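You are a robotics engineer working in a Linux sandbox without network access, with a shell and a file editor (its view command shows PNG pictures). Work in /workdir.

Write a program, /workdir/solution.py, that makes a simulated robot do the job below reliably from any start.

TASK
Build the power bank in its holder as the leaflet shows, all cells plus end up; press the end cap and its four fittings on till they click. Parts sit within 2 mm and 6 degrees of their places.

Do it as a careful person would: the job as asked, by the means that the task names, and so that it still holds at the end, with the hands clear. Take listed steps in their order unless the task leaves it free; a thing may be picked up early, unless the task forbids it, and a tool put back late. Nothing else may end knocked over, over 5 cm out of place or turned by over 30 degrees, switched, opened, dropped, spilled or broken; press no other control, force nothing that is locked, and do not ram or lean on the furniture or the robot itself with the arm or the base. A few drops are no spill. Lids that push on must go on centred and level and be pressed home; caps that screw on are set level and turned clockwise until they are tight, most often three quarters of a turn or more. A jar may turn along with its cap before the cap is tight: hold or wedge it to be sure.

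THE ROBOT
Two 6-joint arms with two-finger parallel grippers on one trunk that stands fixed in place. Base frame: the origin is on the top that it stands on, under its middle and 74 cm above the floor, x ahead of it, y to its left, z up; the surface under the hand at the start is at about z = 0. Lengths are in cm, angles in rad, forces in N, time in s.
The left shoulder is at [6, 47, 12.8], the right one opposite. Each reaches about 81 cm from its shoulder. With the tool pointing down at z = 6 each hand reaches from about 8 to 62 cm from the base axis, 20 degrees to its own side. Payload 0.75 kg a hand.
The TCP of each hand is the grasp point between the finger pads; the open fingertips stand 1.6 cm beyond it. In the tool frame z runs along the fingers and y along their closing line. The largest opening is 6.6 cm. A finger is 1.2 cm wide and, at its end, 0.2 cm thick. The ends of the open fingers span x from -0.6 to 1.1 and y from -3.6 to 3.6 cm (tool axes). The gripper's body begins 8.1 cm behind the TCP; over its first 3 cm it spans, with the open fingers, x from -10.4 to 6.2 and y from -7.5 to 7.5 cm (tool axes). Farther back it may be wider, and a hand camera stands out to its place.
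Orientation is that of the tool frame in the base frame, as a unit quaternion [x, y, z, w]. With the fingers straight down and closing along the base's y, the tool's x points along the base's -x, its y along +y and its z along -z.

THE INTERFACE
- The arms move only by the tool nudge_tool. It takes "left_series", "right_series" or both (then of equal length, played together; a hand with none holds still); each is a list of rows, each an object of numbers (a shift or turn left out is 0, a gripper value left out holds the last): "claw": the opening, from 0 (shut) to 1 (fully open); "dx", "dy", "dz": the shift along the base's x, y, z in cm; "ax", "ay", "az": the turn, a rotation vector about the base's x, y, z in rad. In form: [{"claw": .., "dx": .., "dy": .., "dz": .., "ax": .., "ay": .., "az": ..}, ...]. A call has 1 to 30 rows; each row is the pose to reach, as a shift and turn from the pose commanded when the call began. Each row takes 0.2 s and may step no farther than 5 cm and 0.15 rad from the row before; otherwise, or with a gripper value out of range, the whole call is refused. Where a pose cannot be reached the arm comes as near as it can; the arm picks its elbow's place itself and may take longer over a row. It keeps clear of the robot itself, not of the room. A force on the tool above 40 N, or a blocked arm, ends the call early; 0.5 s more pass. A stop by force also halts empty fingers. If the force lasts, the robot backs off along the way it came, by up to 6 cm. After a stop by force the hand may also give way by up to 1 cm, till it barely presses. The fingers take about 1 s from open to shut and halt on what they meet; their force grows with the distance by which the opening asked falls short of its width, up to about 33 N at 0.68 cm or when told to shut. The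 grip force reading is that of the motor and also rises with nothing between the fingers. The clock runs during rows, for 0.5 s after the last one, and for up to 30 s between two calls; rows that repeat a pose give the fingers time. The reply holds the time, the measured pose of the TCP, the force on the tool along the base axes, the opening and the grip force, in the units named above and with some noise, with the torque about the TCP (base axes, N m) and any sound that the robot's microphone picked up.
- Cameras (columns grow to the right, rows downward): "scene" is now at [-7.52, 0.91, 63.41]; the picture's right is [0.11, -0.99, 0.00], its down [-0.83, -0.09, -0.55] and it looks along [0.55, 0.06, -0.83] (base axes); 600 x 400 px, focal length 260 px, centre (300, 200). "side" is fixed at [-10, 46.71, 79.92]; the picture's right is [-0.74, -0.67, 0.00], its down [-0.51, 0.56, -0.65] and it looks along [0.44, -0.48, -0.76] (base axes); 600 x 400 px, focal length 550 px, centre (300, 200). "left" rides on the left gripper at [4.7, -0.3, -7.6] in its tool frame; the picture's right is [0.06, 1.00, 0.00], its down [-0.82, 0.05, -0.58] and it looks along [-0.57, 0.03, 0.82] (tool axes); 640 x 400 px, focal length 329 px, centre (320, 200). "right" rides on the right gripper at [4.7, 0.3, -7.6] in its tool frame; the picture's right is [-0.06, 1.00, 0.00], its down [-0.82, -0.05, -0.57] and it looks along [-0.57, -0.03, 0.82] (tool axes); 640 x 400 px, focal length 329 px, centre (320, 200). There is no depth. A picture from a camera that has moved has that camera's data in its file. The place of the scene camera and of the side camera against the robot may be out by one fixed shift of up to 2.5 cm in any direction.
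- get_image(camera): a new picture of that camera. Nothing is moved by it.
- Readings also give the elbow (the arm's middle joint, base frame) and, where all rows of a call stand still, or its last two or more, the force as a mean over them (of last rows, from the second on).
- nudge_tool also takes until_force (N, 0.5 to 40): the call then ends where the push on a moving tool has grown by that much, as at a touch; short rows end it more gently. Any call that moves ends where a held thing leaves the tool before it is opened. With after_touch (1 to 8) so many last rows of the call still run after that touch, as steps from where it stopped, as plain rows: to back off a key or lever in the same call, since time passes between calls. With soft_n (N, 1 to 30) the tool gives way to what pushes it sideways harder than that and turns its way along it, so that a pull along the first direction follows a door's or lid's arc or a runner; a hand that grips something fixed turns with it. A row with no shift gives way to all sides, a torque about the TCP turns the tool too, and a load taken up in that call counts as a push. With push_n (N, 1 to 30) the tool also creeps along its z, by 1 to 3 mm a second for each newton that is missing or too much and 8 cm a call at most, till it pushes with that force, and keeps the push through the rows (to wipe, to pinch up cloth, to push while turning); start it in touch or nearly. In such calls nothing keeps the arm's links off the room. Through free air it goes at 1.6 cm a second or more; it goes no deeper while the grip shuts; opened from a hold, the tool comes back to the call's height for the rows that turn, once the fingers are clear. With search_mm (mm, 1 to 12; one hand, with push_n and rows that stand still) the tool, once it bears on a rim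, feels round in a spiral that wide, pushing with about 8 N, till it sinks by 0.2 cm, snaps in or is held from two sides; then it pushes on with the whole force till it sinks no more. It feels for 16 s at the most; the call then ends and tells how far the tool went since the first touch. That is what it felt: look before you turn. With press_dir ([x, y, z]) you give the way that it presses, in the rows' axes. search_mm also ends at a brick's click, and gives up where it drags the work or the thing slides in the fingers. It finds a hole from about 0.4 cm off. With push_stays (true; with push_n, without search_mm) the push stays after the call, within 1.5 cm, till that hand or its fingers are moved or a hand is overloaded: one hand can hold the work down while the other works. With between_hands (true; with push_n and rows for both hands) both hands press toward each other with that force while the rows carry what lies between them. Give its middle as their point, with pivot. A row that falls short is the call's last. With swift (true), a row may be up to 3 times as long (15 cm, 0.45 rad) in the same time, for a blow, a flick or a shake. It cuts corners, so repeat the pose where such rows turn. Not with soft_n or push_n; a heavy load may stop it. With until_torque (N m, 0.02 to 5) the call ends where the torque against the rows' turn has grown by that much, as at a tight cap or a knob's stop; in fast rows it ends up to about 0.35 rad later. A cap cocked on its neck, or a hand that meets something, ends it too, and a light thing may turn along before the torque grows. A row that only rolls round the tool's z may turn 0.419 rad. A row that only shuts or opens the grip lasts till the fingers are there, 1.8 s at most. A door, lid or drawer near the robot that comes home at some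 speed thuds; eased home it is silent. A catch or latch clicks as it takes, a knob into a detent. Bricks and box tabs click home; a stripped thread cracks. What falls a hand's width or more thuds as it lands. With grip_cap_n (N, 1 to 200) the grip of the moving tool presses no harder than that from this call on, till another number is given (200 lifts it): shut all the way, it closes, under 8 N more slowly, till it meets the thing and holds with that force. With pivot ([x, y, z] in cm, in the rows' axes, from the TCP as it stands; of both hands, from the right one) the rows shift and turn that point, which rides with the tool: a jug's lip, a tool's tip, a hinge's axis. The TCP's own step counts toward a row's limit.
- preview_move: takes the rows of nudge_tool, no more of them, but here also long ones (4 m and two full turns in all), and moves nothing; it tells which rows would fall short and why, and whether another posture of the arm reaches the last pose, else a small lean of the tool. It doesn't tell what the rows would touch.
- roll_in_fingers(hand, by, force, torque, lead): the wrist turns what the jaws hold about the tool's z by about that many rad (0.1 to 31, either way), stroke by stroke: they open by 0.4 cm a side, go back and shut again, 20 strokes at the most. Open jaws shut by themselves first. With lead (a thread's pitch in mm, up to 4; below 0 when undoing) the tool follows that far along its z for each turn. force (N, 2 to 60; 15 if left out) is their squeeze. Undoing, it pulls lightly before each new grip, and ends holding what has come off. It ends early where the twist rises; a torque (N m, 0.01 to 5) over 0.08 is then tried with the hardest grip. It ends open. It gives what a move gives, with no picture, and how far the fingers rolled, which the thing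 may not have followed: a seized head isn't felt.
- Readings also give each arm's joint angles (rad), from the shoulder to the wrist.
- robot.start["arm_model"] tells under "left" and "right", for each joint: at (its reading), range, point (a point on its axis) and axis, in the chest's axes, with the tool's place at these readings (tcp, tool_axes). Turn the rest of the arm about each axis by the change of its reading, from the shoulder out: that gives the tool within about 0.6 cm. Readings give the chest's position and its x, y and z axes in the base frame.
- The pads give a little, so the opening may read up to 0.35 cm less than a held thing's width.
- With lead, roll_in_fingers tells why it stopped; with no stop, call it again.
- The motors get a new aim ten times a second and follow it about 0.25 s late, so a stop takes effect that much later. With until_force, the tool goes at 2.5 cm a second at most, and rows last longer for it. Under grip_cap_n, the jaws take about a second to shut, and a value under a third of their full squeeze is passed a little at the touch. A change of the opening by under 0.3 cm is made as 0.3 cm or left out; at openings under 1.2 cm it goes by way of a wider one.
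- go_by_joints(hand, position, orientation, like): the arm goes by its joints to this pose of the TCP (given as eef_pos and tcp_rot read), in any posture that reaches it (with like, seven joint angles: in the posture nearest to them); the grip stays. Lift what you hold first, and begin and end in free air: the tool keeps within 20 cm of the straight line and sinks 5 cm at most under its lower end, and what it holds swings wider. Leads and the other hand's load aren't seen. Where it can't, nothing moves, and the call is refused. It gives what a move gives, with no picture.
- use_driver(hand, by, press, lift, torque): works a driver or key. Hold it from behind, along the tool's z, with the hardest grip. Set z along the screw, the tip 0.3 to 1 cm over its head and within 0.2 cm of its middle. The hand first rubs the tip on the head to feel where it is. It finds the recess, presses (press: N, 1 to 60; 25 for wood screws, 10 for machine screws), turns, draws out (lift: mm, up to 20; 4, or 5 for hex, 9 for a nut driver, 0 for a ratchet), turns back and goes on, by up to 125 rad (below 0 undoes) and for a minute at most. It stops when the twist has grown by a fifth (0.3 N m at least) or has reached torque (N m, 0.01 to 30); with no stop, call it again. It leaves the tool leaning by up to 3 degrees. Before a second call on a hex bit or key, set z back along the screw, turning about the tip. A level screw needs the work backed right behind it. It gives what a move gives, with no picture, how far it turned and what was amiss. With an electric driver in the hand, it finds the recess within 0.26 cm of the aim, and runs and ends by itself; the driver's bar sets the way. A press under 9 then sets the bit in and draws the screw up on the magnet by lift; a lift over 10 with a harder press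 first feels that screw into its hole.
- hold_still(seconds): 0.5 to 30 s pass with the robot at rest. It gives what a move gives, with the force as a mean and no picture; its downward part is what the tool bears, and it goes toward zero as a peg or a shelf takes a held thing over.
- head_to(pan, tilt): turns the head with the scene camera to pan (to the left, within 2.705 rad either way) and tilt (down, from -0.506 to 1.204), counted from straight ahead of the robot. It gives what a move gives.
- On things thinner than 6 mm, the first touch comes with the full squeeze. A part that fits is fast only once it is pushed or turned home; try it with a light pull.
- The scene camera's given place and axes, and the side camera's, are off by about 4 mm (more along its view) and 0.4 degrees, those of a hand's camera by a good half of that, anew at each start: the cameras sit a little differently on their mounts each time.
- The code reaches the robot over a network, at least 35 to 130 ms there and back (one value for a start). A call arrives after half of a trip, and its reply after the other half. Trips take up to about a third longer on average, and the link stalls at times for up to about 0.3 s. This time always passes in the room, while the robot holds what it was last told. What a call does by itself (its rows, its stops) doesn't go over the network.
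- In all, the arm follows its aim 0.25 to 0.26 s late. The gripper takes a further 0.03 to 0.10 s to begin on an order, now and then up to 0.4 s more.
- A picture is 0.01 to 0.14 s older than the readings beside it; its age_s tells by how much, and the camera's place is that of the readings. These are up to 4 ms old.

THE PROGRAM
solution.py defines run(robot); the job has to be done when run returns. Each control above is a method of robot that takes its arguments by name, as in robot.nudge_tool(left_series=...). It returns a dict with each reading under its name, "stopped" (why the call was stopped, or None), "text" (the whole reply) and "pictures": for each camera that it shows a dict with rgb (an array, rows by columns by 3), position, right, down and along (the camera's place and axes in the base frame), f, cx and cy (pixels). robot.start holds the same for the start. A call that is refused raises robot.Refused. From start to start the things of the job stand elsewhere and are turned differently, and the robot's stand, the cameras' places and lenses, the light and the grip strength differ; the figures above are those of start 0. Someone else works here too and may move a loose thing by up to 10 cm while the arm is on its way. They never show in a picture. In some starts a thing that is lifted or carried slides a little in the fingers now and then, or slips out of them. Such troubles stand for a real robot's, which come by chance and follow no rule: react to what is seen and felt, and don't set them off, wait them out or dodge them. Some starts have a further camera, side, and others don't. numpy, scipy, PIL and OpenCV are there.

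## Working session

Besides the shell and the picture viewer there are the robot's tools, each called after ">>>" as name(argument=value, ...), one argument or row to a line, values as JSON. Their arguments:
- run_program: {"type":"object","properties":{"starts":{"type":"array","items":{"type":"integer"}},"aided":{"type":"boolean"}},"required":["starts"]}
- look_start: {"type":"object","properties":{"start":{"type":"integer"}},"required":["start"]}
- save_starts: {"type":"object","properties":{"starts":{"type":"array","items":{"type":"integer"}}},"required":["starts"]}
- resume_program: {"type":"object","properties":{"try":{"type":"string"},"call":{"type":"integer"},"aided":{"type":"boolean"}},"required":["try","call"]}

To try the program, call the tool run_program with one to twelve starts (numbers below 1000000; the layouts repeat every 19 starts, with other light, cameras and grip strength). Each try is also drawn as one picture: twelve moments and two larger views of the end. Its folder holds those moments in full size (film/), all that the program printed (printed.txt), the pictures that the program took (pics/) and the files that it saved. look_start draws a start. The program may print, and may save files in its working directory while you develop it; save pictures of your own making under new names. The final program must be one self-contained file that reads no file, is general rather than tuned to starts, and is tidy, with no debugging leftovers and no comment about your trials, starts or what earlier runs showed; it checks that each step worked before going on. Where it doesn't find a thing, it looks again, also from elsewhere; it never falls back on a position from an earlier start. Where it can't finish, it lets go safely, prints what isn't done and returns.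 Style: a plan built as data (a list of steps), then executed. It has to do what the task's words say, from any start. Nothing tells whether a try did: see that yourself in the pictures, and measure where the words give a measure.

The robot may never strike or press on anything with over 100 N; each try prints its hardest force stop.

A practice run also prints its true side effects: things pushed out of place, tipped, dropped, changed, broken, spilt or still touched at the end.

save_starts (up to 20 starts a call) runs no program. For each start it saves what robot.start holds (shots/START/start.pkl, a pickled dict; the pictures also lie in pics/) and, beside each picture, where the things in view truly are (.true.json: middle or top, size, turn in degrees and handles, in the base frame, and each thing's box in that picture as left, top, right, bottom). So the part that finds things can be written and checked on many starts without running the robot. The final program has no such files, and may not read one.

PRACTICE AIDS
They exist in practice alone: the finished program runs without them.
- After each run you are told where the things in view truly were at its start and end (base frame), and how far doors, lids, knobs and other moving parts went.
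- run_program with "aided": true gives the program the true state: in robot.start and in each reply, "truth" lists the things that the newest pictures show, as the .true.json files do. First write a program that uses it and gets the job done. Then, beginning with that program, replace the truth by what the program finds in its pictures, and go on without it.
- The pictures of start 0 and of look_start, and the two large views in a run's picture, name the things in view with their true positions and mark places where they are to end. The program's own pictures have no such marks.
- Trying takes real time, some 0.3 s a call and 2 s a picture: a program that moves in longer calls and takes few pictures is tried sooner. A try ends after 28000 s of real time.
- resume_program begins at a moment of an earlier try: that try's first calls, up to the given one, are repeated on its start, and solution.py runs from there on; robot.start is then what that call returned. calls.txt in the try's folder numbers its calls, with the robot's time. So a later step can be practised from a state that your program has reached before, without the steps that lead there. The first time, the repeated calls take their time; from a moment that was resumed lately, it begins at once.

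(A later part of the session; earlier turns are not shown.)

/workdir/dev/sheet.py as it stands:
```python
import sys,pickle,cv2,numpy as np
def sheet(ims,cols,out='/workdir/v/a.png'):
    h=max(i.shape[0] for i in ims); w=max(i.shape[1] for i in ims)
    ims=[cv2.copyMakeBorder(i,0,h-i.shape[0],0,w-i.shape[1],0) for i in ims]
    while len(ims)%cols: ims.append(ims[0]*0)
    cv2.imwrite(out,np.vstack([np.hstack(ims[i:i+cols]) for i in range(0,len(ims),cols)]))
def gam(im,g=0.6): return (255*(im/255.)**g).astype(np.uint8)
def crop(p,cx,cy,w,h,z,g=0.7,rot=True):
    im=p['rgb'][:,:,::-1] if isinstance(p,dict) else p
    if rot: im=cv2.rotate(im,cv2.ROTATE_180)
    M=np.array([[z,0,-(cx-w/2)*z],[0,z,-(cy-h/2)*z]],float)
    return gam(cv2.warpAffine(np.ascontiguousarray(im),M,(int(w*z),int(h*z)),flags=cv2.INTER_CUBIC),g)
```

```bash
cd /workdir && for s in 57 62; do echo == $s; grep -v creep runs/027_start$s/log.txt | grep -v locate | grep -E "FOUND|DROPPED|SEARCHED|STEP|PICK|POLES|SETDOWN|PRINT|SAVED|RESULT" | cut -c1-170; done; cat dev/hooks.py | head -150; cat dev/fake.py
```

```text
== 57
  FOUND mat [36.95 -1.61  0.45] z 0.30 tilt 0 yaw -90 ['0.62']
  FOUND leaflet [61.37 -2.52 13.54] z 0.31 tilt 27 yaw -91 ['0.86']
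  FOUND holder [31.88 -1.12  0.7 ] z 0.30 tilt 0 yaw -90 ['0.88']
  FOUND rack [30.98 16.21  1.05] z 0.30 tilt 0 yaw -90 ['0.87']
SAVED cal.pkl call 43
STEP 0 cell 43 time 74 cpu 12
  FOUND sleeve [42.91 -6.71  3.89] z 0.34 tilt 1 yaw -65 ['0.48', '0.72']
  FOUND end cap [ 38.21 -21.24   1.64] z 1.14 tilt 1 yaw -89 ['0.84', '0.99']
  FOUND red button [ 28.35 -20.16   0.88] z 0.31 tilt 0 yaw 174 ['0.71', '1.00']
  FOUND yellow lens [23.72 -3.29  0.89] z 0.31 tilt 0 yaw 174 ['0.69', '1.00']
  FOUND port cover [17.67 -0.61  0.53] z 0.01 tilt 0 yaw 177 ['0.68', '0.92']
  FOUND port cover [20.36  4.74  0.83] z 0.83 tilt 90 yaw -49 ['0.83', '0.65']
  FOUND cell [22.1  12.16  3.54] z 0.29 tilt 0 yaw 174 ['0.89', '0.89']
  FOUND cell [31.97 12.05  3.88] z 0.63 tilt 0 yaw 174 ['0.99', '0.00']
  FOUND board [39.84  7.85  1.43] z 1.03 tilt 0 yaw -87 ['0.60', '0.75']
  FOUND cell [31.88 16.27  3.89] z 0.64 tilt 0 yaw 174 ['0.93', '0.86']
  FOUND spacer [32.91 31.93  1.01] z 0.33 tilt 0 yaw -104 ['0.65', '0.98']
  FOUND cell [17.28 20.35  1.  ] z 0.91 tilt 88 yaw -87 ['0.62', '0.72']
  FOUND contact strip [45.65 23.94  1.16] z 1.02 tilt 0 yaw -91 ['0.63', '1.00']
  FOUND gauge [45.87  7.91  1.3 ] z 1.00 tilt 0 yaw -89 ['0.92', '0.92']
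  FOUND cell [6.24 8.65 3.2 ] z -0.05 tilt 0 yaw 174 ['0.99', '1.00']
  FOUND cell [52.78 27.57  1.11] z 1.02 tilt 88 yaw -89 ['0.63', '0.55']
SEARCHED time 235 cpu 47
SAVED f118.pkl call 118
 PICK 118 cell right [6.24 8.65 3.2 ] tilt 0 gap 1.4 tool z [ 0.02  0.17 -0.99]
PRINT 123 the right arm has no free way; trying again
 PICK 123 cell right [6.16 8.8  3.16] tilt 0 gap 1.4 tool z [ 0.02  0.17 -0.98]
PRINT 127 the right arm has no free way; trying again
 PICK 127 cell left [6.15 8.82 3.17] tilt 0 gap 1.4 tool z [-0.18 -0.25 -0.95]
  POLES [131, 133, 136] tilt 0 [[4.86, 6.55, 10.67], [None, None, None]]
RESULT cell True [ 0.4 -0.1 -0.3] mm [-0.3  0.4 -0.1] deg
SAVED s0.pkl call 190
STEP 1 cell 190 time 330 cpu 55
 PICK 190 cell left [31.91 16.26  3.89] tilt 0 gap 1.4 tool z [ 0.07 -0.16 -0.98]
  POLES [192, 194, 197] tilt 0 [[5.61, 7.86, 11.4], [None, None, None]]
RESULT cell True [-0.  -0.6  0.1] mm [-0.5  0.4 -0. ] deg
SAVED s1.pkl call 243
STEP 2 cell 243 time 382 cpu 58
 PICK 243 cell left [31.97 12.08  3.88] tilt 0 gap 1.4 tool z [ 0.07 -0.16 -0.98]
  POLES [245, 247, 250] tilt 0 [[6.19, 7.61, 10.92], [None, None, None]]
RESULT cell True [-0.1 -0.5  0.3] mm [-0.4  0.3  0. ] deg
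SAVED s2.pkl call 288
STEP 3 cell 288 time 422 cpu 61
 PICK 288 cell left [22.1  12.16  3.54] tilt 0 gap 1.4 tool z [ 0.08 -0.16 -0.98]
  POLES [290, 292, 295] tilt 0 [[6.15, 7.72, 10.41], [None, None, None]]
RESULT cell True [-0.2 -0.7  0.3] mm [-0.4  0.2 -0. ] deg
SAVED s3.pkl call 342
STEP 4 cell 342 time 479 cpu 63
  POLES [345] tilt 88 [[None], [1.97]]
  POLES [347] tilt 88 [[None], [1.04]]
 PICK 347 cell left [17.45 20.35  0.97] tilt 88 gap 1.4 tool z [ 0.71  0.05 -0.71]
  POLES [349, 351, 354] tilt 91 [[None, None, None], [None, None, None]]
 SETDOWN 362 cell [17. 15.  0.]
 PICK 376 cell left [16.99 14.89  3.25] tilt 0 gap 1.4 tool z [-0.   -0.17 -0.98]
  POLES [378, 380, 383] tilt 0 [[4.17, 5.11, 10.97], [None, None, None]]
RESULT cell True [0.1 0.6 0.2] mm [ 0.4 -0.2 -0. ] deg
SAVED s4.pkl call 421
STEP 5 cell 421 time 576 cpu 67
  POLES [423] tilt 92 [[None], [1.09]]
  POLES [425] tilt 91 [[None], [1.05]]
  POLES [427] tilt 91 [[None], [1.07]]
  POLES [429] tilt 91 [[None], [1.13]]
PRINT 429 there is no way to grip the cell; trying again
  POLES [432] tilt 91 [[None], [1.09]]
  POLES [434] tilt 91 [[None], [1.08]]
  POLES [436] tilt 90 [[None], [1.07]]
  POLES [438] tilt 90 [[None], [1.13]]
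PRINT 438 there is no way to grip the cell; trying again
  POLES [441] tilt 90 [[None], [1.1]]
  POLES [443] tilt 90 [[None], [1.12]]
  POLES [445] tilt 90 [[None], [1.09]]
  POLES [447] tilt 90 [[None], [1.16]]
PRINT 447 there is no way to grip the cell; trying again
  POLES [450] tilt 90 [[None], [1.1]]
  POLES [452] tilt 90 [[None], [1.15]]
  POLES [454] tilt 90 [[None], [1.08]]
  POLES [456] tilt 89 [[None], [1.13]]
PRINT 456 there is no way to grip the cell; trying again
  POLES [459] tilt 89 [[None], [1.09]]
  POLES [461] tilt 89 [[None], [1.13]]
  POLES [463] tilt 89 [[None], [1.1]]
  POLES [465] tilt 89 [[None], [1.09]]
PRINT 465 there is no way to grip the cell; trying again
  POLES [468] tilt 89 [[None], [1.08]]
  POLES [470] tilt 89 [[None], [1.11]]
  POLES [472] tilt 89 [[None], [1.16]]
  POLES [474] tilt 89 [[None], [1.12]]
PRINT 474 there is no way to grip the cell; trying again
  POLES [477] tilt 89 [[None], [1.16]]
  POLES [479] tilt 89 [[None], [1.08]]
  POLES [481] tilt 89 [[None], [1.12]]
  POLES [483] tilt 89 [[None], [1.13]]
PRINT 483 there is no way to grip the cell; trying again
  POLES [486] tilt 88 [[None], [1.13]]
  POLES [488] tilt 88 [[None], [1.11]]
  POLES [490] tilt 88 [[None], [1.1]]
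  POLES [492] tilt 88 [[None], [1.1]]
PRINT 492 there is no way to grip the cell; trying again
PRINT 492 Stopped: too many tries have failed.  Not done: cell, spacer, contact strip, board, gauge, sleeve, end cap, red button, yellow lens, port cover, port cover.
== 62
  FOUND mat [24.3  -0.43  0.45] z 0.30 tilt 0 yaw -90 ['0.72']
  FOUND leaflet [48.36 -7.32 13.54] z 0.31 tilt 27 yaw -91 ['0.85']
  FOUND holder [18.85 -0.26  0.7 ] z 0.30 tilt 0 yaw -90 ['0.89']
  FOUND rack [17.97 17.29  1.05] z 0.30 tilt 0 yaw -90 ['0.86']
SAVED cal.pkl call 43
STEP 0 cell 43 time 72 cpu 11
  FOUND sleeve [ 35.32 -21.29   3.8 ] z 0.25 tilt 0 yaw -92 ['0.75', '0.88']
  FOUND end cap [ 27.83 -21.26   1.65] z 1.15 tilt 1 yaw -90 ['0.78', '0.99']
  FOUND yellow lens [ 17.14 -25.35   0.88] z 0.31 tilt 0 yaw 174 ['0.50', '1.00']
  FOUND port cover [ 12.18 -17.73   0.52] z -0.00 tilt 0 yaw -176 ['0.40', '0.96']
  FOUND port cover [  1.51 -17.68   0.51] z -0.02 tilt 0 yaw -101 ['0.65', '1.00']
  FOUND cell [ 8.59 -9.79  0.96] z 1.06 tilt 92 yaw -89 ['0.79', '0.81']
  FOUND cell [ 6.43 10.61  3.23] z -0.02 tilt 0 yaw 174 ['0.97', '0.90']
  FOUND red button [6.97 5.87 0.57] z -0.00 tilt 0 yaw 174 ['0.99', '1.00']
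  FOUND cell [ 7.45 15.93  0.93] z 0.95 tilt 90 yaw -90 ['0.61', '0.52']
  FOUND cell [22.14 16.31  3.85] z 0.60 tilt 0 yaw 174 ['1.00', '0.74']
  FOUND cell [17.5  27.53  3.57] z 0.32 tilt 0 yaw 174 ['1.00', '0.00']
  FOUND board [29.92  7.78  1.45] z 1.05 tilt 0 yaw -88 ['0.79', '0.81']
  FOUND cell [22.09 12.16  3.89] z 0.64 tilt 0 yaw 174 ['1.00', '0.99']
  FOUND gauge [35.93  7.78  1.3 ] z 1.00 tilt 0 yaw -89 ['0.75', '0.91']
  FOUND spacer [39.62 25.52  1.05] z 0.37 tilt 2 yaw -89 ['0.57', '0.76']
  FOUND contact strip [35.87 23.82  1.16] z 1.02 tilt 0 yaw -92 ['0.59', '0.94']
SEARCHED time 226 cpu 44
SAVED f118.pkl call 118
 PICK 118 cell left [ 6.43 10.61  3.23] tilt 0 gap 1.4 tool z [-0.01 -0.18 -0.98]
  POLES [120, 122, 125] tilt 0 [[3.46, 3.57, 7.84], [None, None, None]]
RESULT cell True [ 0.1  1.4 -0.4] mm [ 0.8  0.1 -0. ] deg
SAVED s0.pkl call 170
STEP 1 cell 170 time 285 cpu 48
 PICK 170 cell left [22.07 16.37  3.85] tilt 0 gap 1.4 tool z [ 0.07 -0.16 -0.98]
  POLES [172, 174, 177] tilt 1 [[4.96, 6.2, 9.5], [None, None, None]]
RESULT cell True [-0.3 -0.  -0.1] mm [-0.6  0.5  0. ] deg
SAVED s1.pkl call 268
STEP 2 cell 268 time 389 cpu 52
 PICK 268 cell left [22.14 12.13  3.89] tilt 0 gap 1.4 tool z [ 0.08 -0.16 -0.98]
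  POLES [270, 272, 275] tilt 1 [[4.98, 5.13, 9.95], [None, None, None]]
RESULT cell True [ 0.4 -1.4  1.2] mm [-0.5  0.1 -0.1] deg
SAVED s2.pkl call 321
STEP 3 cell 321 time 437 cpu 55
 PICK 321 cell left [17.45 27.54  3.57] tilt 0 gap 1.4 tool z [-0.16 -0.07 -0.98]
  POLES [323, 325, 328] tilt 0 [[3.21, 6.24, 10.39], [None, None, None]]
PRINT 336 the cell has slipped in the fingers; trying again
  FOUND cell [17.52 27.73  3.57] z 0.32 tilt 0 yaw 174 ['0.68', '1.00']
SEARCHED time 466 cpu 57
SAVED f342.pkl call 342
 PICK 342 cell left [17.52 27.73  3.57] tilt 0 gap 1.4 tool z [-0.16 -0.07 -0.99]
  POLES [344, 346, 349] tilt 0 [[4.36, 7.13, 9.91], [None, None, None]]
RESULT cell True [-0.6 -0.2  0.2] mm [ 0.1  0.7 -0. ] deg
SAVED s3.pkl call 394
STEP 4 cell 394 time 528 cpu 60
  POLES [396] tilt 90 [[None], [1.02]]
 PICK 396 cell left [ 7.42 15.88  0.9 ] tilt 90 gap 1.4 tool z [ 0.71 -0.   -0.71]
  POLES [398, 400, 403] tilt 89 [[None, None, None], [None, None, None]]
 SETDOWN 411 cell [ 8. 15.  0.]
 PICK 426 cell left [ 8.04 14.8   3.25] tilt 0 gap 1.4 tool z [-0.07 -0.16 -0.98]
  POLES [428, 430, 433] tilt 1 [[3.02, 4.99, 9.55], [None, None, None]]
RESULT cell True [-0.1  0.4  0.4] mm [ 0.4 -0.3  0.1] deg
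SAVED s4.pkl call 480
STEP 5 cell 480 time 626 cpu 64
  POLES [484] tilt 92 [[None], [1.04]]
  POLES [486] tilt 92 [[None], [1.03]]
  POLES [488] tilt 92 [[None], [1.05]]
  POLES [490] tilt 92 [[None], [1.05]]
PRINT 490 there is no way to grip the cell; trying again
  POLES [493] tilt 92 [[None], [1.02]]
  POLES [495] tilt 92 [[None], [1.0]]
  POLES [497] tilt 92 [[None], [0.99]]
  POLES [499] tilt 92 [[None], [0.99]]
PRINT 499 there is no way to grip the cell; trying again
  POLES [502] tilt 92 [[None], [1.03]]
  POLES [504] tilt 92 [[None], [1.0]]
  POLES [506] tilt 92 [[None], [1.02]]
  POLES [508] tilt 92 [[None], [0.98]]
PRINT 508 there is no way to grip the cell; trying again
  POLES [511] tilt 92 [[None], [1.05]]
  POLES [513] tilt 91 [[None], [1.01]]
  POLES [515] tilt 91 [[None], [1.01]]
  POLES [517] tilt 91 [[None], [1.01]]
PRINT 517 there is no way to grip the cell; trying again
  POLES [520] tilt 91 [[None], [1.05]]
  POLES [522] tilt 91 [[None], [1.0]]
  POLES [524] tilt 91 [[None], [1.0]]
  POLES [526] tilt 91 [[None], [0.98]]
PRINT 526 there is no way to grip the cell; trying again
  POLES [529] tilt 91 [[None], [0.99]]
  POLES [531] tilt 91 [[None], [1.0]]
  POLES [533] tilt 91 [[None], [1.04]]
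  POLES [535] tilt 91 [[None], [1.1]]
PRINT 535 there is no way to grip the cell; trying again
  POLES [538] tilt 91 [[None], [1.07]]
  POLES [540] tilt 90 [[None], [0.99]]
  POLES [542] tilt 90 [[None], [1.05]]
  POLES [544] tilt 90 [[None], [1.02]]
PRINT 544 there is no way to grip the cell; trying again
  POLES [547] tilt 90 [[None], [1.05]]
  POLES [549] tilt 90 [[None], [1.0]]
  POLES [551] tilt 90 [[None], [0.98]]
  POLES [553] tilt 90 [[None], [1.01]]
PRINT 553 there is no way to grip the cell; trying again
PRINT 553 Stopped: too many tries have failed.  Not done: cell, spacer, contact strip, board, gauge, sleeve, end cap, red button, yellow lens, port cover, port cover.
import pickle, time, traceback
np.set_printoptions(precision=2,suppress=True,linewidth=200)
LOG=open('log.txt','w'); MOVES=open('moves.pkl','wb'); PICS=[]; T0=time.time(); NCALL=[0]
def log(*a):
    LOG.write(' '.join(str(x) for x in a)+'\n'); LOG.flush()
def v6(g): return '%s mm %s deg'%(np.round(g[:3]*10,1),np.round(g[3:]/DEG,1))
def draw(view,edges,name):
    z=2; im=(np.clip(view.rgb[:,:,::-1],0,1)**.7*255).astype(np.uint8); im=cv2.resize(im,None,fx=z,fy=z,interpolation=cv2.INTER_CUBIC)
    for e in edges:
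        if not len(e): continue
        e.measure(2.0); uv=e.project()[0]; err=e.misfit()[0]
        for p,r,s in zip(uv,err,e.sure):
            q=(p+.5)*z-.5
            cv2.circle(im,(int(q[0]*16),int(q[1]*16)),16,(0,255,0) if s>0 and abs(r)<.6 else (0,255,255) if s>0 and abs(r)<1.2 else (0,0,255),-1,cv2.LINE_AA,4)
    cv2.imwrite(name,cv2.rotate(im,cv2.ROTATE_180),[1,85])
_send=Arm.send
def send(self,rows,width=None,**how):
    q0=self.q; r=_send(self,rows,width,**how); NCALL[0]+=1; o=self.reply
    pickle.dump((NCALL[0],self.side,np.array(rows),q0,self.q,torques(self),self.chain.bent(q0)[1],o['t'],bool(o['stopped']),how),MOVES); MOVES.flush()
    extra={k:v for k,v in o.items() if not k.startswith(('left','right','chest','head','text','pictures','truth')) and k!='t' and not k.startswith('stops') and v}
    if extra or how: log('   call',NCALL[0],how,extra,'F',o[self.side+'_force'])
    return r
Arm.send=send
_view=Arm.view
LASTPOSE={}; QUIET=[0]; BENCH=[None]; LAST=[None]
def flush(v=None):
    if v is not None: draw(v,v.drawn,'o%04d.jpg'%v.n)
def view(self):
    v=_view(self); NCALL[0]+=1; v.n=NCALL[0]; v.side=self.side; v.drawn=[]; b=BENCH[0]
    pickle.dump(dict(png=cv2.imencode('.png',np.round(v.rgb*255).astype(np.uint8))[1],T=v.T,f=v.f,mount=self.mount,width=self.width,tool=self.T,side=self.side,
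        held=b.things.index(self.held) if self.held else None,things=[(t.kind.name,t.kind.size,t.T,t.built) for t in b.things]),open('v%04d.pkl'%v.n,'wb'))
    return v
Arm.view=view
_init=Bench.__init__
def init(self,robot): _init(self,robot); BENCH[0]=self; START0[0]=robot.start
Bench.__init__=init
_refine=refine
def refine(pairs,*a,**k):
    e=_refine(pairs,*a,**k); v=pairs[-1][0]
    if hasattr(v,'n') and not QUIET[0]: v.drawn=[x for x in v.drawn if not any(x.body is y.body for y in e)]+[x for x in e if x.view is v]
    return e
def torques(a):
    J=a.chain.nominal(a.q)[1]; return J.T@np.r_[np.array(a.reply[a.side+'_force'])/100,a.reply[a.side+'_moment']]
_steer=Arm.steer
def steer(self,T,point,turning=False,gain=1.):
    r=_steer(self,T,point,turning,gain); log('   creep',NCALL[0],'T' if turning else ' ','z %.2f'%T[2,3],'err',v6(-r),'F',self.reply[self.side+'_force']); return r
Arm.steer=steer
_locate=Bench.locate
def locate(self,views,things,*a,**k):
    T=things[0].T; r=_locate(self,views,things,*a,**k)
    if QUIET[0]: return r
    flush(views[-1]); LASTPOSE[id(things[0])]=things[0].T
    log('  locate',views[-1].n,things[0].kind.name,'agree %.2f'%r,'moved',v6(gap6(T,things[0].T)),'at',things[0].pos,'tilt %.1f'%(tilt_of(things[0].T)/DEG)); return r
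Bench.locate=locate
_cg=Builder.check_grip
def check_grip(self,arm,view,*a,**k):
    g=arm.grip; r=None
    try: r=_cg(self,arm,view,*a,**k)
    finally:
        e=Edges(view,arm.held,self.things); view.drawn=[x for x in view.drawn if x.body is not arm.held]+[e]; flush(view)
        log('  grip',view.n,r,'agree %.2f'%e.agreement(),'moved',v6(gap6(np.eye(4),pose(-PAD)@arm.grip@inv(g)@pose(PAD))),'w',arm.width)
    return r
Builder.check_grip=check_grip
KINDS={k.name:k for k in (MAT,LEAFLET,RACK,HOLDER,BASE,CELL,SPACER,STRIP,BOARD,GAUGE,SLEEVE,CAP,RED,YELLOW,COVER)}
def save(b,name,**more):
    al=b.others(UNSEEN)
    pickle.dump(dict(things=[(t.kind.name,t.kind.size,t.T,t.built) for t in al[2:]],
        arms=[(a.chain.errors,a.mount,a.slack,a.full,al.index(a.held) if a.held else None,a.grip) for a in b.arms],
        model={k:START0[0][k] for k in ('arm_model',)},n=NCALL[0],head=b.head,**more),open(name,'wb'))
    log('SAVED',name,'call',NCALL[0])
START0=[None]
def restore(robot,cls=None):
    import base64
    s=pickle.loads(base64.b64decode(STATE)); st=robot.start
    for k,v in s['model'].items(): st[k]=v
    pics=st.setdefault('pictures',{})
    n=0
    for side in ('left','right'):
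        if side not in pics: pics[side]=robot.get_image(camera=side)['pictures'][side]; n+=1
    START0[0]=st
    b=Builder(robot,Counter(x.kind for x in PLAN)); NCALL[0]=s['n']+n; b.head=s['head']
    for name,size,T,built in s['things']:
        t=Thing(KINDS.get(name) or Kind(name,size,[]),T); t.built=built and name!='holder'; b.things.append(t)
    for a,(e,m,sl,f,h,g) in zip(b.arms,s['arms']):
        a.chain.errors,a.mount,a.slack,a.full,a.grip=e,m,sl,f,g; a.held=None if h is None else b.things[h]
    return b,s

def wrap_method(cls,name):
    def deco(f):
        old=getattr(cls,name); static=isinstance(cls.__dict__[name],staticmethod)
        new=lambda *a,**k: f(old,*a,**k)
        setattr(cls,name,staticmethod(new) if static else new)
    return deco
@wrap_method(Finder,'identify')
def _(old,self,views,kind,near=None):
    QUIET[0]+=1
    try: r=old(self,views,kind,near)
    finally: QUIET[0]-=1
    if r:
        t=self.things[-1]; es=[Edges(v,t,self.things) for v in views]
        log('  FOUND',kind.name,t.middle,'z %.2f tilt %.0f yaw %.0f'%(t.pos[2],tilt_of(t.T)/DEG,yaw_of(t.T)/DEG),['%.2f'%e.agreement() for e in es])
        for v,e in zip(views,es):
            if hasattr(v,'n'): v.drawn.append(e); flush(v)
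    return r
@wrap_method(Finder,'take_stock')
def _(old,self,views,point):
    log('EXAMINE',point,views[0].side,[v.n for v in views]); before=list(self.things); [flush(v) for v in views]; old(self,views,point)
    for t in before:
        if t not in self.things: log('  DROPPED',t.kind.name,t.middle)
@wrap_method(Finder,'overview')
def _(old,self):
    v=old(self); NCALL[0]+=1; pickle.dump(dict(png=cv2.imencode('.png',np.round(v.rgb*255).astype(np.uint8))[1],T=v.T,f=v.f,side='scene',held=None,tool=None,
        things=[(t.kind.name,t.kind.size,t.T,t.built) for t in self.things]),open('v%04d.pkl'%NCALL[0],'wb')); log('OVERVIEW',NCALL[0]); return v
@wrap_method(Finder,'find_fixtures')
def _(old,self):
    NCALL[0]+=1; old(self); log('CALIBRATED',self.one(HOLDER).pos,'head',v6(log6(self.head)),[a.chain.errors[:6]/DEG for a in self.arms],'time %.0f'%(time.time()-T0)); save(self,'cal.pkl')
@wrap_method(Finder,'read_poles')
def _(old,self,cell,views):
    log('  POLES',[v.n for v in views],'tilt %.0f'%(tilt_of(cell.T)/DEG),[[m and round(float(m),2) for m in (plus_mark(v,cell,e,self.things) for v in views)] for e in (1,0)]); return old(self,cell,views)
@wrap_method(Builder,'sink')
def _(old,arm,T,point,depth,**k):
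    e0=-arm.error(T,point); r=old(arm,T,point,depth,**k); log('  SINK',NCALL[0],'from',v6(e0),'rests %.2f owed %.2f'%r,'now',v6(-arm.error(T,point))); return r
@wrap_method(Arm,'press')
def _(old,self):
    T=self.T; n=NCALL[0]; old(self); log('  PRESS',NCALL[0]-n-1,'steps, clicked',self.clicked,v6(gap6(T,self.T)))
@wrap_method(Arm,'jaws')
def _(old,self,w):
    T=self.T; old(self,w); log('  jaws',v6(gap6(T,self.T)),'w',self.width)
@wrap_method(Builder,'pick')
def _(old,self,m):
    T=m.thing.T@m.hold; log(' PICK',NCALL[0],m.thing.kind.name,m.arm.side,m.thing.middle,'tilt %.0f'%(tilt_of(m.thing.T)/DEG),'gap',m.gap,'tool z',T[:3,2]); old(self,m); log('  tips in part',apply(inv(m.arm.grip),TIPS)[:,2])
@wrap_method(Builder,'set_down')
def _(old,self,m,goal):
    log(' SETDOWN',NCALL[0],m.thing.kind.name,goal[:3,3]); old(self,m,goal)
@wrap_method(Builder,'inspect')
def _(old,self,m,step):
    ok=False
    try: old(self,m,step); ok=True
    finally: log('RESULT',step.kind.name,ok,v6(log6(inv(self.goal(step)@m.turn)@LASTPOSE[id(m.thing)])) if id(m.thing) in LASTPOSE else '')
@wrap_method(Builder,'push_home')
def _(old,self,m,step):
    log(' PUSHHOME',NCALL[0]); old(self,m,step)
@wrap_method(Builder,'correct_range')
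def _(old,arm,lower):
    log('  RANGE %.2f'%lower); old(arm,lower)
@wrap_method(Bench,'track')
def _(old,self,views,view,*a):
    old(self,views,view,*a)
    if view not in views: log('  UNUSED',view.n)
@wrap_method(Builder,'do')
"""offline Builder from a saved state"""
exec(open('/workdir/dev/off.py').read())
class Fake:
    def __init__(s): s.start=pickle.load(open('/workdir/shots/0/start.pkl','rb'))
def fake(path):
    s=pickle.load(open(glob.glob('/workdir/runs/'+path)[0],'rb')); r=Fake()
    b=Builder(r,Counter(x.kind for x in PLAN)); r.start.update(s['model']); K=kinds()
    for a in b.arms: a.chain=Chain(r.start['arm_model'][a.side],shift(z=12.8))
    for name,size,T,built in s['things']:
        t=Thing(K[name],T); t.built=built; b.things.append(t)
    for a,(e,m,sl,f,h,g) in zip(b.arms,s['arms']):
        a.chain.errors,a.mount=e,m; a.q=a.chain.posture(b.home(a))
    return b
```

```bash
cd /workdir && cat src/30_parts.py | cut -c1-200 && sed -n 1,60p src/20_solid.py && cat dev/ed.py
```

```text
# ---------------------------------------------------------------- the parts (x is the long axis, z = 0 the foot)

CORNERS = ((1, 1), (1, -1), (-1, 1), (-1, -1))
BORES = (np.arange(6) - 2.5) * 2.058
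PORTS, WINDOW, BUTTON, LENS = (-4.41, -2.0), 0.8, 3.3, 5.0


def decal(outline, z, colour, edges='t'):
    return Slab(outline, z - 0.01, z + 0.002, colour, edges=edges)


def corner_pieces(x, y, inner, thick, length, *rest, **more):
    """An L-shaped piece in each corner of the rectangle (+-x, +-y)."""
    ell = np.array([(x, inner), (x, y), (x - length, y), (x - length, y - thick[1]),
                    (x - thick[0], y - thick[1]), (x - thick[0], inner)])
    return [Slab((ell * (sx, sy))[::sx * sy], *rest, **more) for sx, sy in CORNERS]


def knob(colour, stem):
    return [Slab(disc(0.59), 0.51, 1.04, colour, rounded=True), Slab(disc(stem, n=12), 0, 0.51, colour, rounded=True)]


@dataclass(eq=False)
class Kind:
    """`colour` is what it is found by, `lies` the turns about x and y in which it may rest, `turns` in how many turns
    about z it looks the same (0: in all), `tip` how low the fingertips grip it and `leans` how the hand may lean."""
    name: str
    size: tuple
    slabs: list
    colour: str = 'plain'
    lies: tuple = ((0, 0),)
    turns: int = 2
    tip: float = 0.0
    leans: tuple = (0, 6, 12, -6)

    @cached_property
    def corners(self):
        return np.vstack([np.c_[s.a, np.full(len(s.a), z)][~s.in_hole] for s in self.slabs for z in (s.z0, s.z1)])

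    @cached_property
    def rests(self):
        return [self.resting(spin(EX, x * DEG) @ spin(EY, y * DEG)) for x, y in self.lies]

    def resting(self, rot):
        """Its pose when it lies on the ground turned like this, with its middle over the origin."""
        return pose((*-apply(rot, (0, 0, self.size[2] / 2))[:2], -apply(rot, self.corners)[:, 2].min())) @ rot


TUMBLES = (0, 0), (76, 0), (-76, 0), (180, 0)
MAT = Kind('mat', (68, 28, 0.3), [Slab(rect(68, 28, r=1.0), 0, 0.3, 'teal', edges='tb')], 'teal')
LEAFLET = Kind('leaflet', (42, 1, 29.7), [Slab(rect(42, 0.05), 0, 29.7, 'white', edges='bv', rounded=True)], lies=((-27, 0),))
RACK = Kind('rack', (12.4, 9.2, 1.5), [
    Slab(rect(12.4, 9.2), 0, 1.5, 'white', [disc(1.0, x, y) for x in (-4.2, 0, 4.2) for y in (-2.7, 2.7)], edges='tbv')])
HOLDER = Kind('holder', (17, 8, 0.8), [
    Slab(rect(17, 8, r=0.57), 0, 0.77, 'steel'),
    *corner_pieces(7.408, 2.293, 0.17, (0.72, 0.72), 2.119, 0.77, 2.0, 'brass')])
BASE = Kind('base', (14.8, 3.6, 2.39), [
    Slab(rect(13.1, 2.9, r=0.45), 0, 1.2, 'base', edges=''),
    Slab(rect(12.638, 2.417, r=0.3), 1.2, 2.39, 'base', [disc(0.939, x) for x in BORES], wall='bore', edges='h')])
CELL = Kind('cell', (1.82, 1.82, 6.5), [
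    Slab(disc(0.91), 0.06, 6.44, 'purple', rounded=True), Slab(disc(0.665), 6.44, 6.5, 'white', edges='t'),
    Slab(disc(0.665), 0, 0.06, 'tin', edges='')], 'purple', ((0, 0), (90, 0)), turns=0, tip=4.7, leans=(10, 18, 26, 0, -8))
SPACER = Kind('spacer', (12.63, 2.44, 1.36), [
    Slab(rect(12.63, 2.44, r=0.25), 0, 0.72, 'orange', [rect(12.0, 1.9)], edges='bv'),
    Slab(rect(12.63, 2.44, r=0.25), 0.72, 0.82, 'orange', [disc(0.41, x) for x in BORES], edges='thf'),
    *corner_pieces(6.228, 1.181, 0.4, (0.3, 0.15), 0.9, 0.82, 1.36, 'orange', edges='t'),
    *[Slab(rect(1.5, 0.35, 5.1 * sx, 0.85 * sy), 0.82, 1.1, 'orange', edges='') for sx, sy in CORNERS]],
    'orange', tip=0.2, leans=(6, 12, 0, 18, -6))
STRIP = Kind('contact strip', (11.22, 1.11, 0.28), [
    Slab(rect(11.22, 1.11), 0, 0.23, 'brown'), Slab(rect(11.0, 0.8), 0.23, 0.29, 'tin', edges=''),
    *[decal(disc(0.19, x, n=12), 0.29, 'gold') for x in BORES]], turns=1, tip=-0.06)
BOARD = Kind('board', (11.83, 2.02, 0.8), [
    Slab(rect(11.83, 2.02, r=0.12), 0, 0.16, 'green', edges='tb'),
    *[Slab(rect(1.45, 0.725, x), 0.16, 0.805, 'tin', side='green', edges='t') for x in (-4.425, -2.013)],
    Slab(rect(2.257, 1.464, WINDOW), 0.16, 0.395, 'black', [rect(2.1, 1.3, WINDOW)]),
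    Slab(rect(0.615, 0.615, 3.313), 0.16, 0.495, 'tin', side='green', edges='t'),
    Slab(disc(0.205, 5.05, n=12), 0.16, 0.745, 'white')], 'green', turns=1, tip=-0.15)
GAUGE = Kind('gauge', (2.02, 1.22, 0.6), [
    Slab(rect(2.02, 1.22), 0, 0.6, 'white'), decal(rect(1.805, 0.995), 0.6, 'base')], turns=1, tip=0.33)
SLEEVE = Kind('sleeve', (13.16, 2.89, 7.1), [
    Slab(rect(13.16, 2.89, r=0.47), 0, 7.1, 'blue', [rect(12.815, 2.545, r=0.3)], wall='navy', edges='tbvh')],
    'blue', tip=5.0, leans=(10, 18, 26, 0))
CAP = Kind('end cap', (13.16, 2.93, 1.0), [
    Slab(rect(13.16, 2.93, r=0.52), 0.155, 1.0, 'white', edges='tbv'), Slab(rect(12.6, 2.4), 0, 0.155, 'grey', edges=''),
    *[decal(rect(1.27, 0.565, x), 1.0, 'base') for x in PORTS], decal(rect(2.18, 1.275, 0.81), 1.0, 'black'),
    decal(disc(0.347, BUTTON, n=16), 1.0, 'base'), decal(disc(0.395, LENS, n=16), 1.0, 'base')],
    turns=1, tip=0.3, leans=(6, 12, 0, 18))
RED = Kind('red button', (1.2, 1.2, 1.15), knob('red', 0.3), 'red', TUMBLES, turns=0, tip=0.65)
YELLOW = Kind('yellow lens', (1.2, 1.2, 1.15), knob('yellow', 0.35), 'yellow', TUMBLES, turns=0, tip=0.65)
COVER = Kind('port cover', (1.68, 0.99, 1.05), [
    Slab(rect(1.68, 0.98, r=0.12), 0.56, 1.01, 'black', rounded=True),
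    Slab(rect(1.18, 0.5), 0, 0.56, 'black', rounded=True)], 'dark', (*TUMBLES, (0, 78), (0, -78)), tip=0.65)


class Thing(Body):
    """One part of a kind, where it was last seen."""

    def __init__(self, kind, T):
        super().__init__(kind.slabs, T)
        self.kind, self.built = kind, False

    @property
    def middle(self):
        return apply(self.T, (0, 0, self.kind.size[2] / 2))

    def outline(self):
        """Points all over its box."""
        x, y, z = (np.linspace(-s / 2, s / 2, int(s / 1.5) + 2) for s in self.kind.size)
        grid = np.stack(np.meshgrid(x, y, z + self.kind.size[2] / 2), -1).reshape(-1, 3)
        return grid * (1, 1, 1) if self.kind.turns else grid * (0.8, 0.8, 1)

    def distance(self, points):
        half = np.array(self.kind.size) / 2
        p = np.abs(apply(inv(self.T), points) - (0, 0, half[2]))
        if self.kind.turns:
            out = p - half
        else:
            out = np.c_[np.hypot(p[:, 0], p[:, 1]) - half[0], p[:, 2] - half[2]]
        return np.linalg.norm(np.maximum(out, 0), axis=1) + np.minimum(out.max(1), 0)

# ---------------------------------------------------------------- shapes

COLOUR = dict(
    wood=(.70, .57, .40), teal=(.12, .58, .63), steel=(.27, .27, .29), base=(.20, .20, .21),
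    bore=(.03, .03, .03), brass=(.72, .57, .25), white=(.85, .85, .85), grey=(.45, .45, .45),
    purple=(.45, .30, .68), orange=(.85, .47, .17), green=(.13, .38, .22), blue=(.12, .28, .60),
    red=(.75, .15, .13), yellow=(.85, .75, .27), black=(.10, .10, .10), brown=(.45, .30, .20),
    tin=(.55, .55, .55), gold=(.62, .52, .25), navy=(.06, .12, .30))


def paint(name, light=1.0):
    """Red, green and blue of a colour in that light, and its number."""
    return (*(light * c for c in COLOUR[name]), list(COLOUR).index(name))


def disc(r, x=0.0, y=0.0, n=24):
    a = np.arange(n) * 2 * np.pi / n
    return np.c_[np.cos(a), np.sin(a)] * r / np.cos(np.pi / n) ** (2 / 3) + (x, y)


def rect(w, h, x=0.0, y=0.0, r=0.0):
    quarters = []
    for k, (sx, sy) in enumerate(((1, 1), (-1, 1), (-1, -1), (1, -1))):
        a = (k + np.linspace(0, 1, 5 if r else 1)) * np.pi / 2
        quarters.append(np.c_[np.cos(a), np.sin(a)] * r + (sx * (w / 2 - r) + x, sy * (h / 2 - r) + y))
    return np.vstack(quarters)


class Slab:
    """An outline with holes, drawn out from z0 to z1.  `edges` tells which of its edges are fitted:
    t(op), b(ottom), v(ertical), h(ole tops), f(eet of holes).  A rounded slab shows only its outline."""

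    def __init__(self, outline, z0, z1, colour, holes=(), side=None, wall=None, edges='tbvhf', rounded=False):
        rings = [np.asarray(outline, float)] + [h[::-1] for h in holes]
        self.a = np.vstack(rings)
        self.e = np.vstack([np.roll(r, -1, 0) - r for r in rings])
        self.before = np.vstack([r - np.roll(r, 1, 0) for r in rings])
        self.in_hole = np.arange(len(self.a)) >= len(rings[0])
        self.z0, self.z1, self.edges = z0, z1, edges
        self.lo, self.hi = np.r_[self.a.min(0), z0], np.r_[self.a.max(0), z1]
        light = (0.85, 0.85, 0.85) if rounded else (1.0, 0.6, 0.48)
        self.paint = np.array([paint(c or colour, lit) for c, lit in zip((colour, side, wall), light)])

    def cast(self, o, d):
        """For rays from o along d: the indices of those that hit, their range and their colour."""
        with np.errstate(divide='ignore', invalid='ignore'):
            t0, t1 = (self.lo - o) / d, (self.hi - o) / d
            leave = np.maximum(t0, t1).min(1)
            rays = np.flatnonzero((np.minimum(t0, t1).max(1) <= leave) & (leave > 0))
            if not len(rays):
                return rays, rays, np.zeros((0, 4))
            d = d[rays]
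            w = self.a - o[:2]
            det = d[:, :1] * self.e[:, 1] - d[:, 1:2] * self.e[:, 0]
            t = (w[:, 0] * self.e[:, 1] - w[:, 1] * self.e[:, 0]) / det
            s = (w[:, 0] * d[:, 1:2] - w[:, 1] * d[:, :1]) / det
            crosses = (s >= 0) & (s < 1)
            z = o[2] + t * d[:, 2:]
            walls = np.where(crosses & (t > 0) & (z >= self.z0) & (z <= self.z1), t, np.inf)
def sub(f,a,b):
    s=open(f).read(); assert s.count(a)==1,(f,s.count(a),a); open(f,'w').write(s.replace(a,b))
def tail(f,a,b):
    s=open(f).read(); assert s.count(a)==1,(f,s.count(a),a); open(f,'w').write(s[:s.index(a)]+b)
def between(f,a,z,b):
    s=open(f).read(); assert s.count(a)==1,(f,s.count(a),a); i=s.index(a); j=s.index(z,i+len(a)); open(f,'w').write(s[:i]+b+s[j:])
```

```bash
cd /workdir && f() { grep -v creep runs/027_start$1/log.txt | grep -v locate | cut -c1-150; }; f 58 | awk '/STEP 12/,0' | grep -v "jaws" | head -120
```

```text
STEP 12 red button 885 time 1047 cpu 87
 PICK 885 red button right [ 21.19 -17.49   0.59] tilt 0 gap 1.4 tool z [ 0.01  0.1  -0.99]
PRINT 892 the red button is not where it was; trying again
EXAMINE [ 21.22 -17.49   1.  ] right [895, 897]
OVERVIEW 899
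EXAMINE [ 16.04 -10.91   1.  ] right [901, 903]
  FOUND red button [ 16.33 -10.93   0.58] z 0.01 tilt 0 yaw 174 ['0.68', '0.61']
SEARCHED time 1079 cpu 90
SAVED f903.pkl call 903
 PICK 903 red button right [ 16.33 -10.93   0.58] tilt 0 gap 1.4 tool z [ 0.01  0.1  -0.99]
PRINT 910 the red button is not where it was; trying again
EXAMINE [ 16.36 -11.01   1.  ] right [913, 915]
  FOUND red button [ 16.42 -10.94   0.74] z 0.64 tilt 80 yaw -142 ['0.85', '0.73']
SEARCHED time 1096 cpu 91
SAVED f915.pkl call 915
 PICK 915 red button right [ 16.42 -10.94   0.74] tilt 80 gap 1.4 tool z [ 0.44 -0.55 -0.71]
  grip 930 True agree 1.00 moved [ 1.8 -0.  -7.3] mm [ 0.  -0.8  0. ] deg w 1.05
  tips in part [ 0.33 -0.29]
 SETDOWN 930 red button [ 14. -12.   0.]
  grip 933 True agree 1.00 moved [-0. -0. -0.] mm [-0.   0.1 -0. ] deg w 1.05
  SINK 937 from [1.  1.3 6.8] mm [ 0.6 -0.6  0.4] deg rests 0.66 owed 0.18 now [0.8 1.5 6.6] mm [ 0.8 -0.4  0.3] deg
 PICK 940 red button right [ 14.06 -11.84   0.57] tilt 0 gap 1.4 tool z [-0.  0. -1.]
  grip 955 True agree 1.00 moved [ 0.1 -0.   0.2] mm [ 0.   0.1 -0. ] deg w 1.07
  tips in part [0.69 0.69]
  grip 957 True agree 1.00 moved [-0.1  0.  -0.2] mm [-0.  -0.1 -0. ] deg w 1.07
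  grip 959 True agree 1.00 moved [-0.  0. -0.] mm [-0. -0. -0.] deg w 1.07
  grip 962 True agree 1.00 moved [-0.1 -0.  -0.1] mm [ 0.  -0.1  0. ] deg w 1.07
  SINK 985 from [-0.1 -0.1  7.5] mm [-0.1  0.1 -0.1] deg rests 0.43 owed 0.41 now [0.9 0.4 4.3] mm [ 0.1 -0.1 -0.1] deg
  RANGE -0.06
  grip 989 True agree 1.00 moved [0.1 0.  0.1] mm [-0.   0.1 -0. ] deg w 1.07
  grip 991 True agree 1.00 moved [-0. -0. -0.] mm [ 0. -0. -0.] deg w 1.07
  grip 994 True agree 1.00 moved [-0.1  0.  -0.1] mm [-0.  -0.1  0. ] deg w 1.07
  SINK 1005 from [ 0.4 -0.3  8.8] mm [0.6 0.  0. ] deg rests 0.16 owed 0.33 now [-0.3 -0.4  1.6] mm [ 0.9 -0.3  0.1] deg
   call 1006 {} {'heard': 'snap'} F [4.4, 9.9, 2.3]
  PRESS 1 steps, clicked True [ 0.1 -0.1 -0.6] mm [0.2 0.1 0. ] deg
RESULT red button True [-0.1 -0.1 -0.2] mm [-0.3  0.2  0. ] deg
SAVED s12.pkl call 1014
STEP 13 yellow lens 1014 time 1257 cpu 96
 PICK 1014 yellow lens left [21.37  9.83  0.58] tilt 0 gap 1.4 tool z [ 0.08 -0.19 -0.98]
  grip 1030 True agree 0.79 moved [0.1 0.  0. ] mm [-0.  -1.3  0. ] deg w 1.05
  tips in part [0.58 0.77]
  grip 1032 True agree 0.75 moved [ 0. -0. -0.] mm [-0.   0.3 -0. ] deg w 1.05
  grip 1034 True agree 0.88 moved [-0.1  0.  -0. ] mm [-0.  -0.4  0. ] deg w 1.05
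  grip 1037 True agree 0.94 moved [0. 0. 0.] mm [ 0.  -0.1 -0. ] deg w 1.05
  SINK 1048 from [0.2 0.  7.6] mm [ 0.  0. -0.] deg rests 0.17 owed 0.50 now [ 0.5 -0.6  1.7] mm [-0.5 -0.4  0.1] deg
   call 1052 {} {'heard': 'snap'} F [2.7, -3.8, 11.4]
  PRESS 4 steps, clicked True [-3.   1.5 -1.3] mm [-0.2 -0.3 -0.2] deg
RESULT yellow lens True [ 0.1 -0.3  1. ] mm [0.3 0.5 0.1] deg
SAVED s13.pkl call 1060
STEP 14 port cover 1060 time 1335 cpu 98
 PICK 1060 port cover left [22.35 -9.08  1.04] tilt 2 gap 1.4 tool z [ 0.   -0.12 -0.99]
  grip 1075 True agree 1.00 moved [-0.1 -0.  -0.1] mm [ 0.   0.9 -0. ] deg w 0.86
  tips in part [0.57 0.7 ]
  grip 1077 True agree 0.92 moved [ 0. -0.  0.] mm [-0.  -0.1  0. ] deg w 0.86
  grip 1079 True agree 1.00 moved [ 0.  0. -0.] mm [-0.  -0.1  0. ] deg w 0.86
  grip 1082 True agree 1.00 moved [-0.  0.  0.] mm [-0.   0.2  0. ] deg w 0.86
  SINK 1099 from [-0.1 -0.3  7.6] mm [-0.4 -0.1 -0.1] deg rests 0.15 owed 0.36 now [ 0.6 -0.4  1.5] mm [-0.8 -0.2 -0.1] deg
   call 1100 {} {'heard': 'snap'} F [5.3, -6.5, 16.8]
  PRESS 1 steps, clicked True [-0.8 -0.1 -1. ] mm [-0.   0.   0.2] deg
RESULT port cover True [-0.3  0.1  0.6] mm [ 0.8  1.3 -0.2] deg
SAVED s14.pkl call 1108
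STEP 15 port cover 1108 time 1410 cpu 100
 PICK 1108 port cover right [ 26.76 -17.02   0.83] tilt 0 gap 1.4 tool z [-0.  0. -1.]
  grip 1124 True agree 0.86 moved [ 0.1 -0.  -0.1] mm [-0.  -0.7  0. ] deg w 0.86
  tips in part [0.53 0.51]
 SETDOWN 1124 port cover [ 17. -12.   0.]
  grip 1126 True agree 1.00 moved [-0.  0. -0.] mm [-0.  0.  0.] deg w 0.86
  SINK 1134 from [0.1 2.1 7. ] mm [ 0.  -0.3  0.3] deg rests 0.03 owed 0.28 now [-0.7  1.   0.3] mm [ 0.2 -0.2  0.6] deg
 PICK 1137 port cover right [ 16.95 -11.87   0.53] tilt 0 gap 1.4 tool z [-0.  0. -1.]
  grip 1152 False agree 0.30 moved [-0.  0. -0.] mm [0. 0. 0.] deg w 1.64
PRINT 1152 the port cover has slipped in the fingers; trying again
 SETDOWN 1153 port cover [ 14. -12.   0.]
  grip 1155 False agree 0.38 moved [-0.  0. -0.] mm [0. 0. 0.] deg w 1.64
  SINK 1168 from [ 1.1 -1.3 22.3] mm [-0.   0.1 -0. ] deg rests -0.04 owed 0.24 now [ 0.3  1.2 -0.4] mm [-0.2 -0.   0.2] deg
EXAMINE [ 14.02 -11.87   1.  ] right [1174, 1176]
  FOUND port cover [ 13.97 -11.95   0.53] z 0.00 tilt 0 yaw 179 ['0.95', '1.00']
SEARCHED time 1486 cpu 104
SAVED f1176.pkl call 1176
 PICK 1176 port cover right [ 13.97 -11.95   0.53] tilt 0 gap 1.4 tool z [ 0.  0. -1.]
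  grip 1191 True agree 1.00 moved [-0.5  0.  -1.2] mm [ 0.1  0.2 -0.1] deg w 1.53
  tips in part [0.29 0.29]
 SETDOWN 1191 port cover [ 14. -12.   0.]
  grip 1193 True agree 1.00 moved [-0. -0.  0.] mm [ 0.  0. -0.] deg w 1.53
  SINK 1200 from [-0.4 -0.1  6.4] mm [-0.3  0.2  0.2] deg rests 0.03 owed 0.21 now [-0.3  0.2  0.3] mm [-0.2  0.1  0.3] deg
 PICK 1203 port cover right [ 13.97 -11.98   0.53] tilt 0 gap 1.4 tool z [ 0.  0. -1.]
  grip 1218 False agree 0.00 moved [-0.  0.  0.] mm [0. 0. 0.] deg w 1.68
PRINT 1218 the port cover has slipped in the fingers; trying again
 SETDOWN 1219 port cover [ 14. -12.   0.]
  grip 1221 False agree 0.00 moved [-0.  0.  0.] mm [0. 0. 0.] deg w 1.68
  SINK 1234 from [ 0.1  1.9 22.2] mm [ 0.4 -0.1 -0.3] deg rests -0.09 owed 0.21 now [ 0.   0.3 -0.9] mm [ 0.4 -0.  -0.1] deg
EXAMINE [ 14.   -11.96   1.  ] right [1240, 1242]
  FOUND port cover [ 14.07 -11.43   0.54] z 0.01 tilt 0 yaw -179 ['0.95', '1.00']
SEARCHED time 1548 cpu 107
SAVED f1242.pkl call 1242
 PICK 1242 port cover right [ 14.07 -11.43   0.54] tilt 0 gap 1.4 tool z [-0.  0. -1.]
  grip 1257 True agree 1.00 moved [-0.3 -0.  -0.2] mm [-0.  -0.2  0.1] deg w 1.53
  tips in part [0.48 0.46]
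 SETDOWN 1257 port cover [ 14. -12.   0.]
  grip 1259 True agree 1.00 moved [-0. -0.  0.] mm [ 0.  0. -0.] deg w 1.53
  SINK 1266 from [-0.4  0.7  5.4] mm [ 0.2 -0.3  0.4] deg rests -0.02 owed 0.21 now [-0.   0.4 -0.2] mm [ 0.2 -0.3  0.5] deg
 PICK 1269 port cover right [ 14.01 -11.94   0.53] tilt 0 gap 1.4 tool z [-0.  0. -1.]
  grip 1284 True agree 0.79 moved [ 0.2 -0.   0.1] mm [-0.  -0.3  0. ] deg w 0.94
  tips in part [0.48 0.48]
 SETDOWN 1284 port cover [ 14. -12.   0.]
  grip 1286 True agree 0.79 moved [-0.  0.  0.] mm [-0. -0.  0.] deg w 0.94
  SINK 1293 from [-0.2  1.4  5.8] mm [ 0.6 -0.1  0. ] deg rests -0.09 owed 0.22 now [-0.5  0.4 -0.9] mm [ 0.7 -0.2  0.2] deg
 PICK 1296 port cover left [ 13.92 -11.93   0.53] tilt 0 gap 1.4 tool z [-0.05 -0.2  -0.98]
  grip 1325 True agree 0.85 moved [-0.2 -0.1 -0.1] mm [ 0.   0.5 -0. ] deg w 0.84
  tips in part [0.86 1.09]
  grip 1327 True agree 0.72 moved [ 0. -0.  0.] mm [ 0.  -0.2 -0. ] deg w 0.84
  grip 1329 True agree 0.91 moved [-0.  0. -0.] mm [-0.  -0.1  0. ] deg w 0.84
  grip 1332 True agree 0.83 moved [-0.  -0.   0.1] mm [ 0.   0.7 -0. ] deg w 0.84
  SINK 1370 from [0.4 0.2 8.1] mm [ 0.  -0.1  0.1] deg rests 0.20 owed 0.31 now [ 0.9 -0.   2. ] mm [-0.2  0.   0.2] deg
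   call 1371 {} {'heard': 'snap'} F [3.6, -4.1, 18.7]
  PRESS 1 steps, clicked True [-0.2  0.4 -0.9] mm [-0.1 -0.1  0.2] deg
RESULT port cover True [0.6 0.  0.9] mm [ 0.2 -1.4  0.4] deg
SAVED s15.pkl call 1379
PRINT 1379 The power bank is built.
```

```bash
cd /workdir && cat dev/ov.py | head -40; python3 dev/ov.py 027_start58 @320,200,300,240 z2 c2 1141 1152 1218 1257 && echo done
```

```text
"""ov.py run n1[:cx,cy,w,h] n2 ... -> v/a.png : crops of overlays (coordinates in the 1280x800 overlay)"""
import sys,cv2
sys.path.insert(0,'/workdir/dev')
from sheet import sheet
import glob
run=glob.glob('/workdir/runs/%s*'%sys.argv[1])[0]; ims=[]; box=(640,400,1280,800); z=1; cols=2
for a in sys.argv[2:]:
    if a[0]=='z': z=float(a[1:]); continue
    if a[0]=='c': cols=int(a[1:]); continue
    if a[0]=='@': box=tuple(map(int,a[1:].split(','))); continue
    raw=a[0]=='r'; n=int(a.lstrip('r'))
    im=cv2.imread('%s/%s%04d.jpg'%(run,'r' if raw else 'o',n)); cx,cy,w,h=box
    im=im[max(cy-h//2,0):cy+h//2,max(cx-w//2,0):cx+w//2]; im=cv2.resize(im,None,fx=z,fy=z,interpolation=cv2.INTER_AREA if z<1 else cv2.INTER_CUBIC)
    cv2.putText(im,str(n),(4,16),0,.5,(0,255,255),1); ims.append(im)
sheet(ims,min(cols,len(ims)))
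done
```

```bash
cd /workdir && python3 dev/ov.py 027_start58 @640,300,500,400 z1 c2 1144 1152 1218 1257 && echo done
```

```text
done
```

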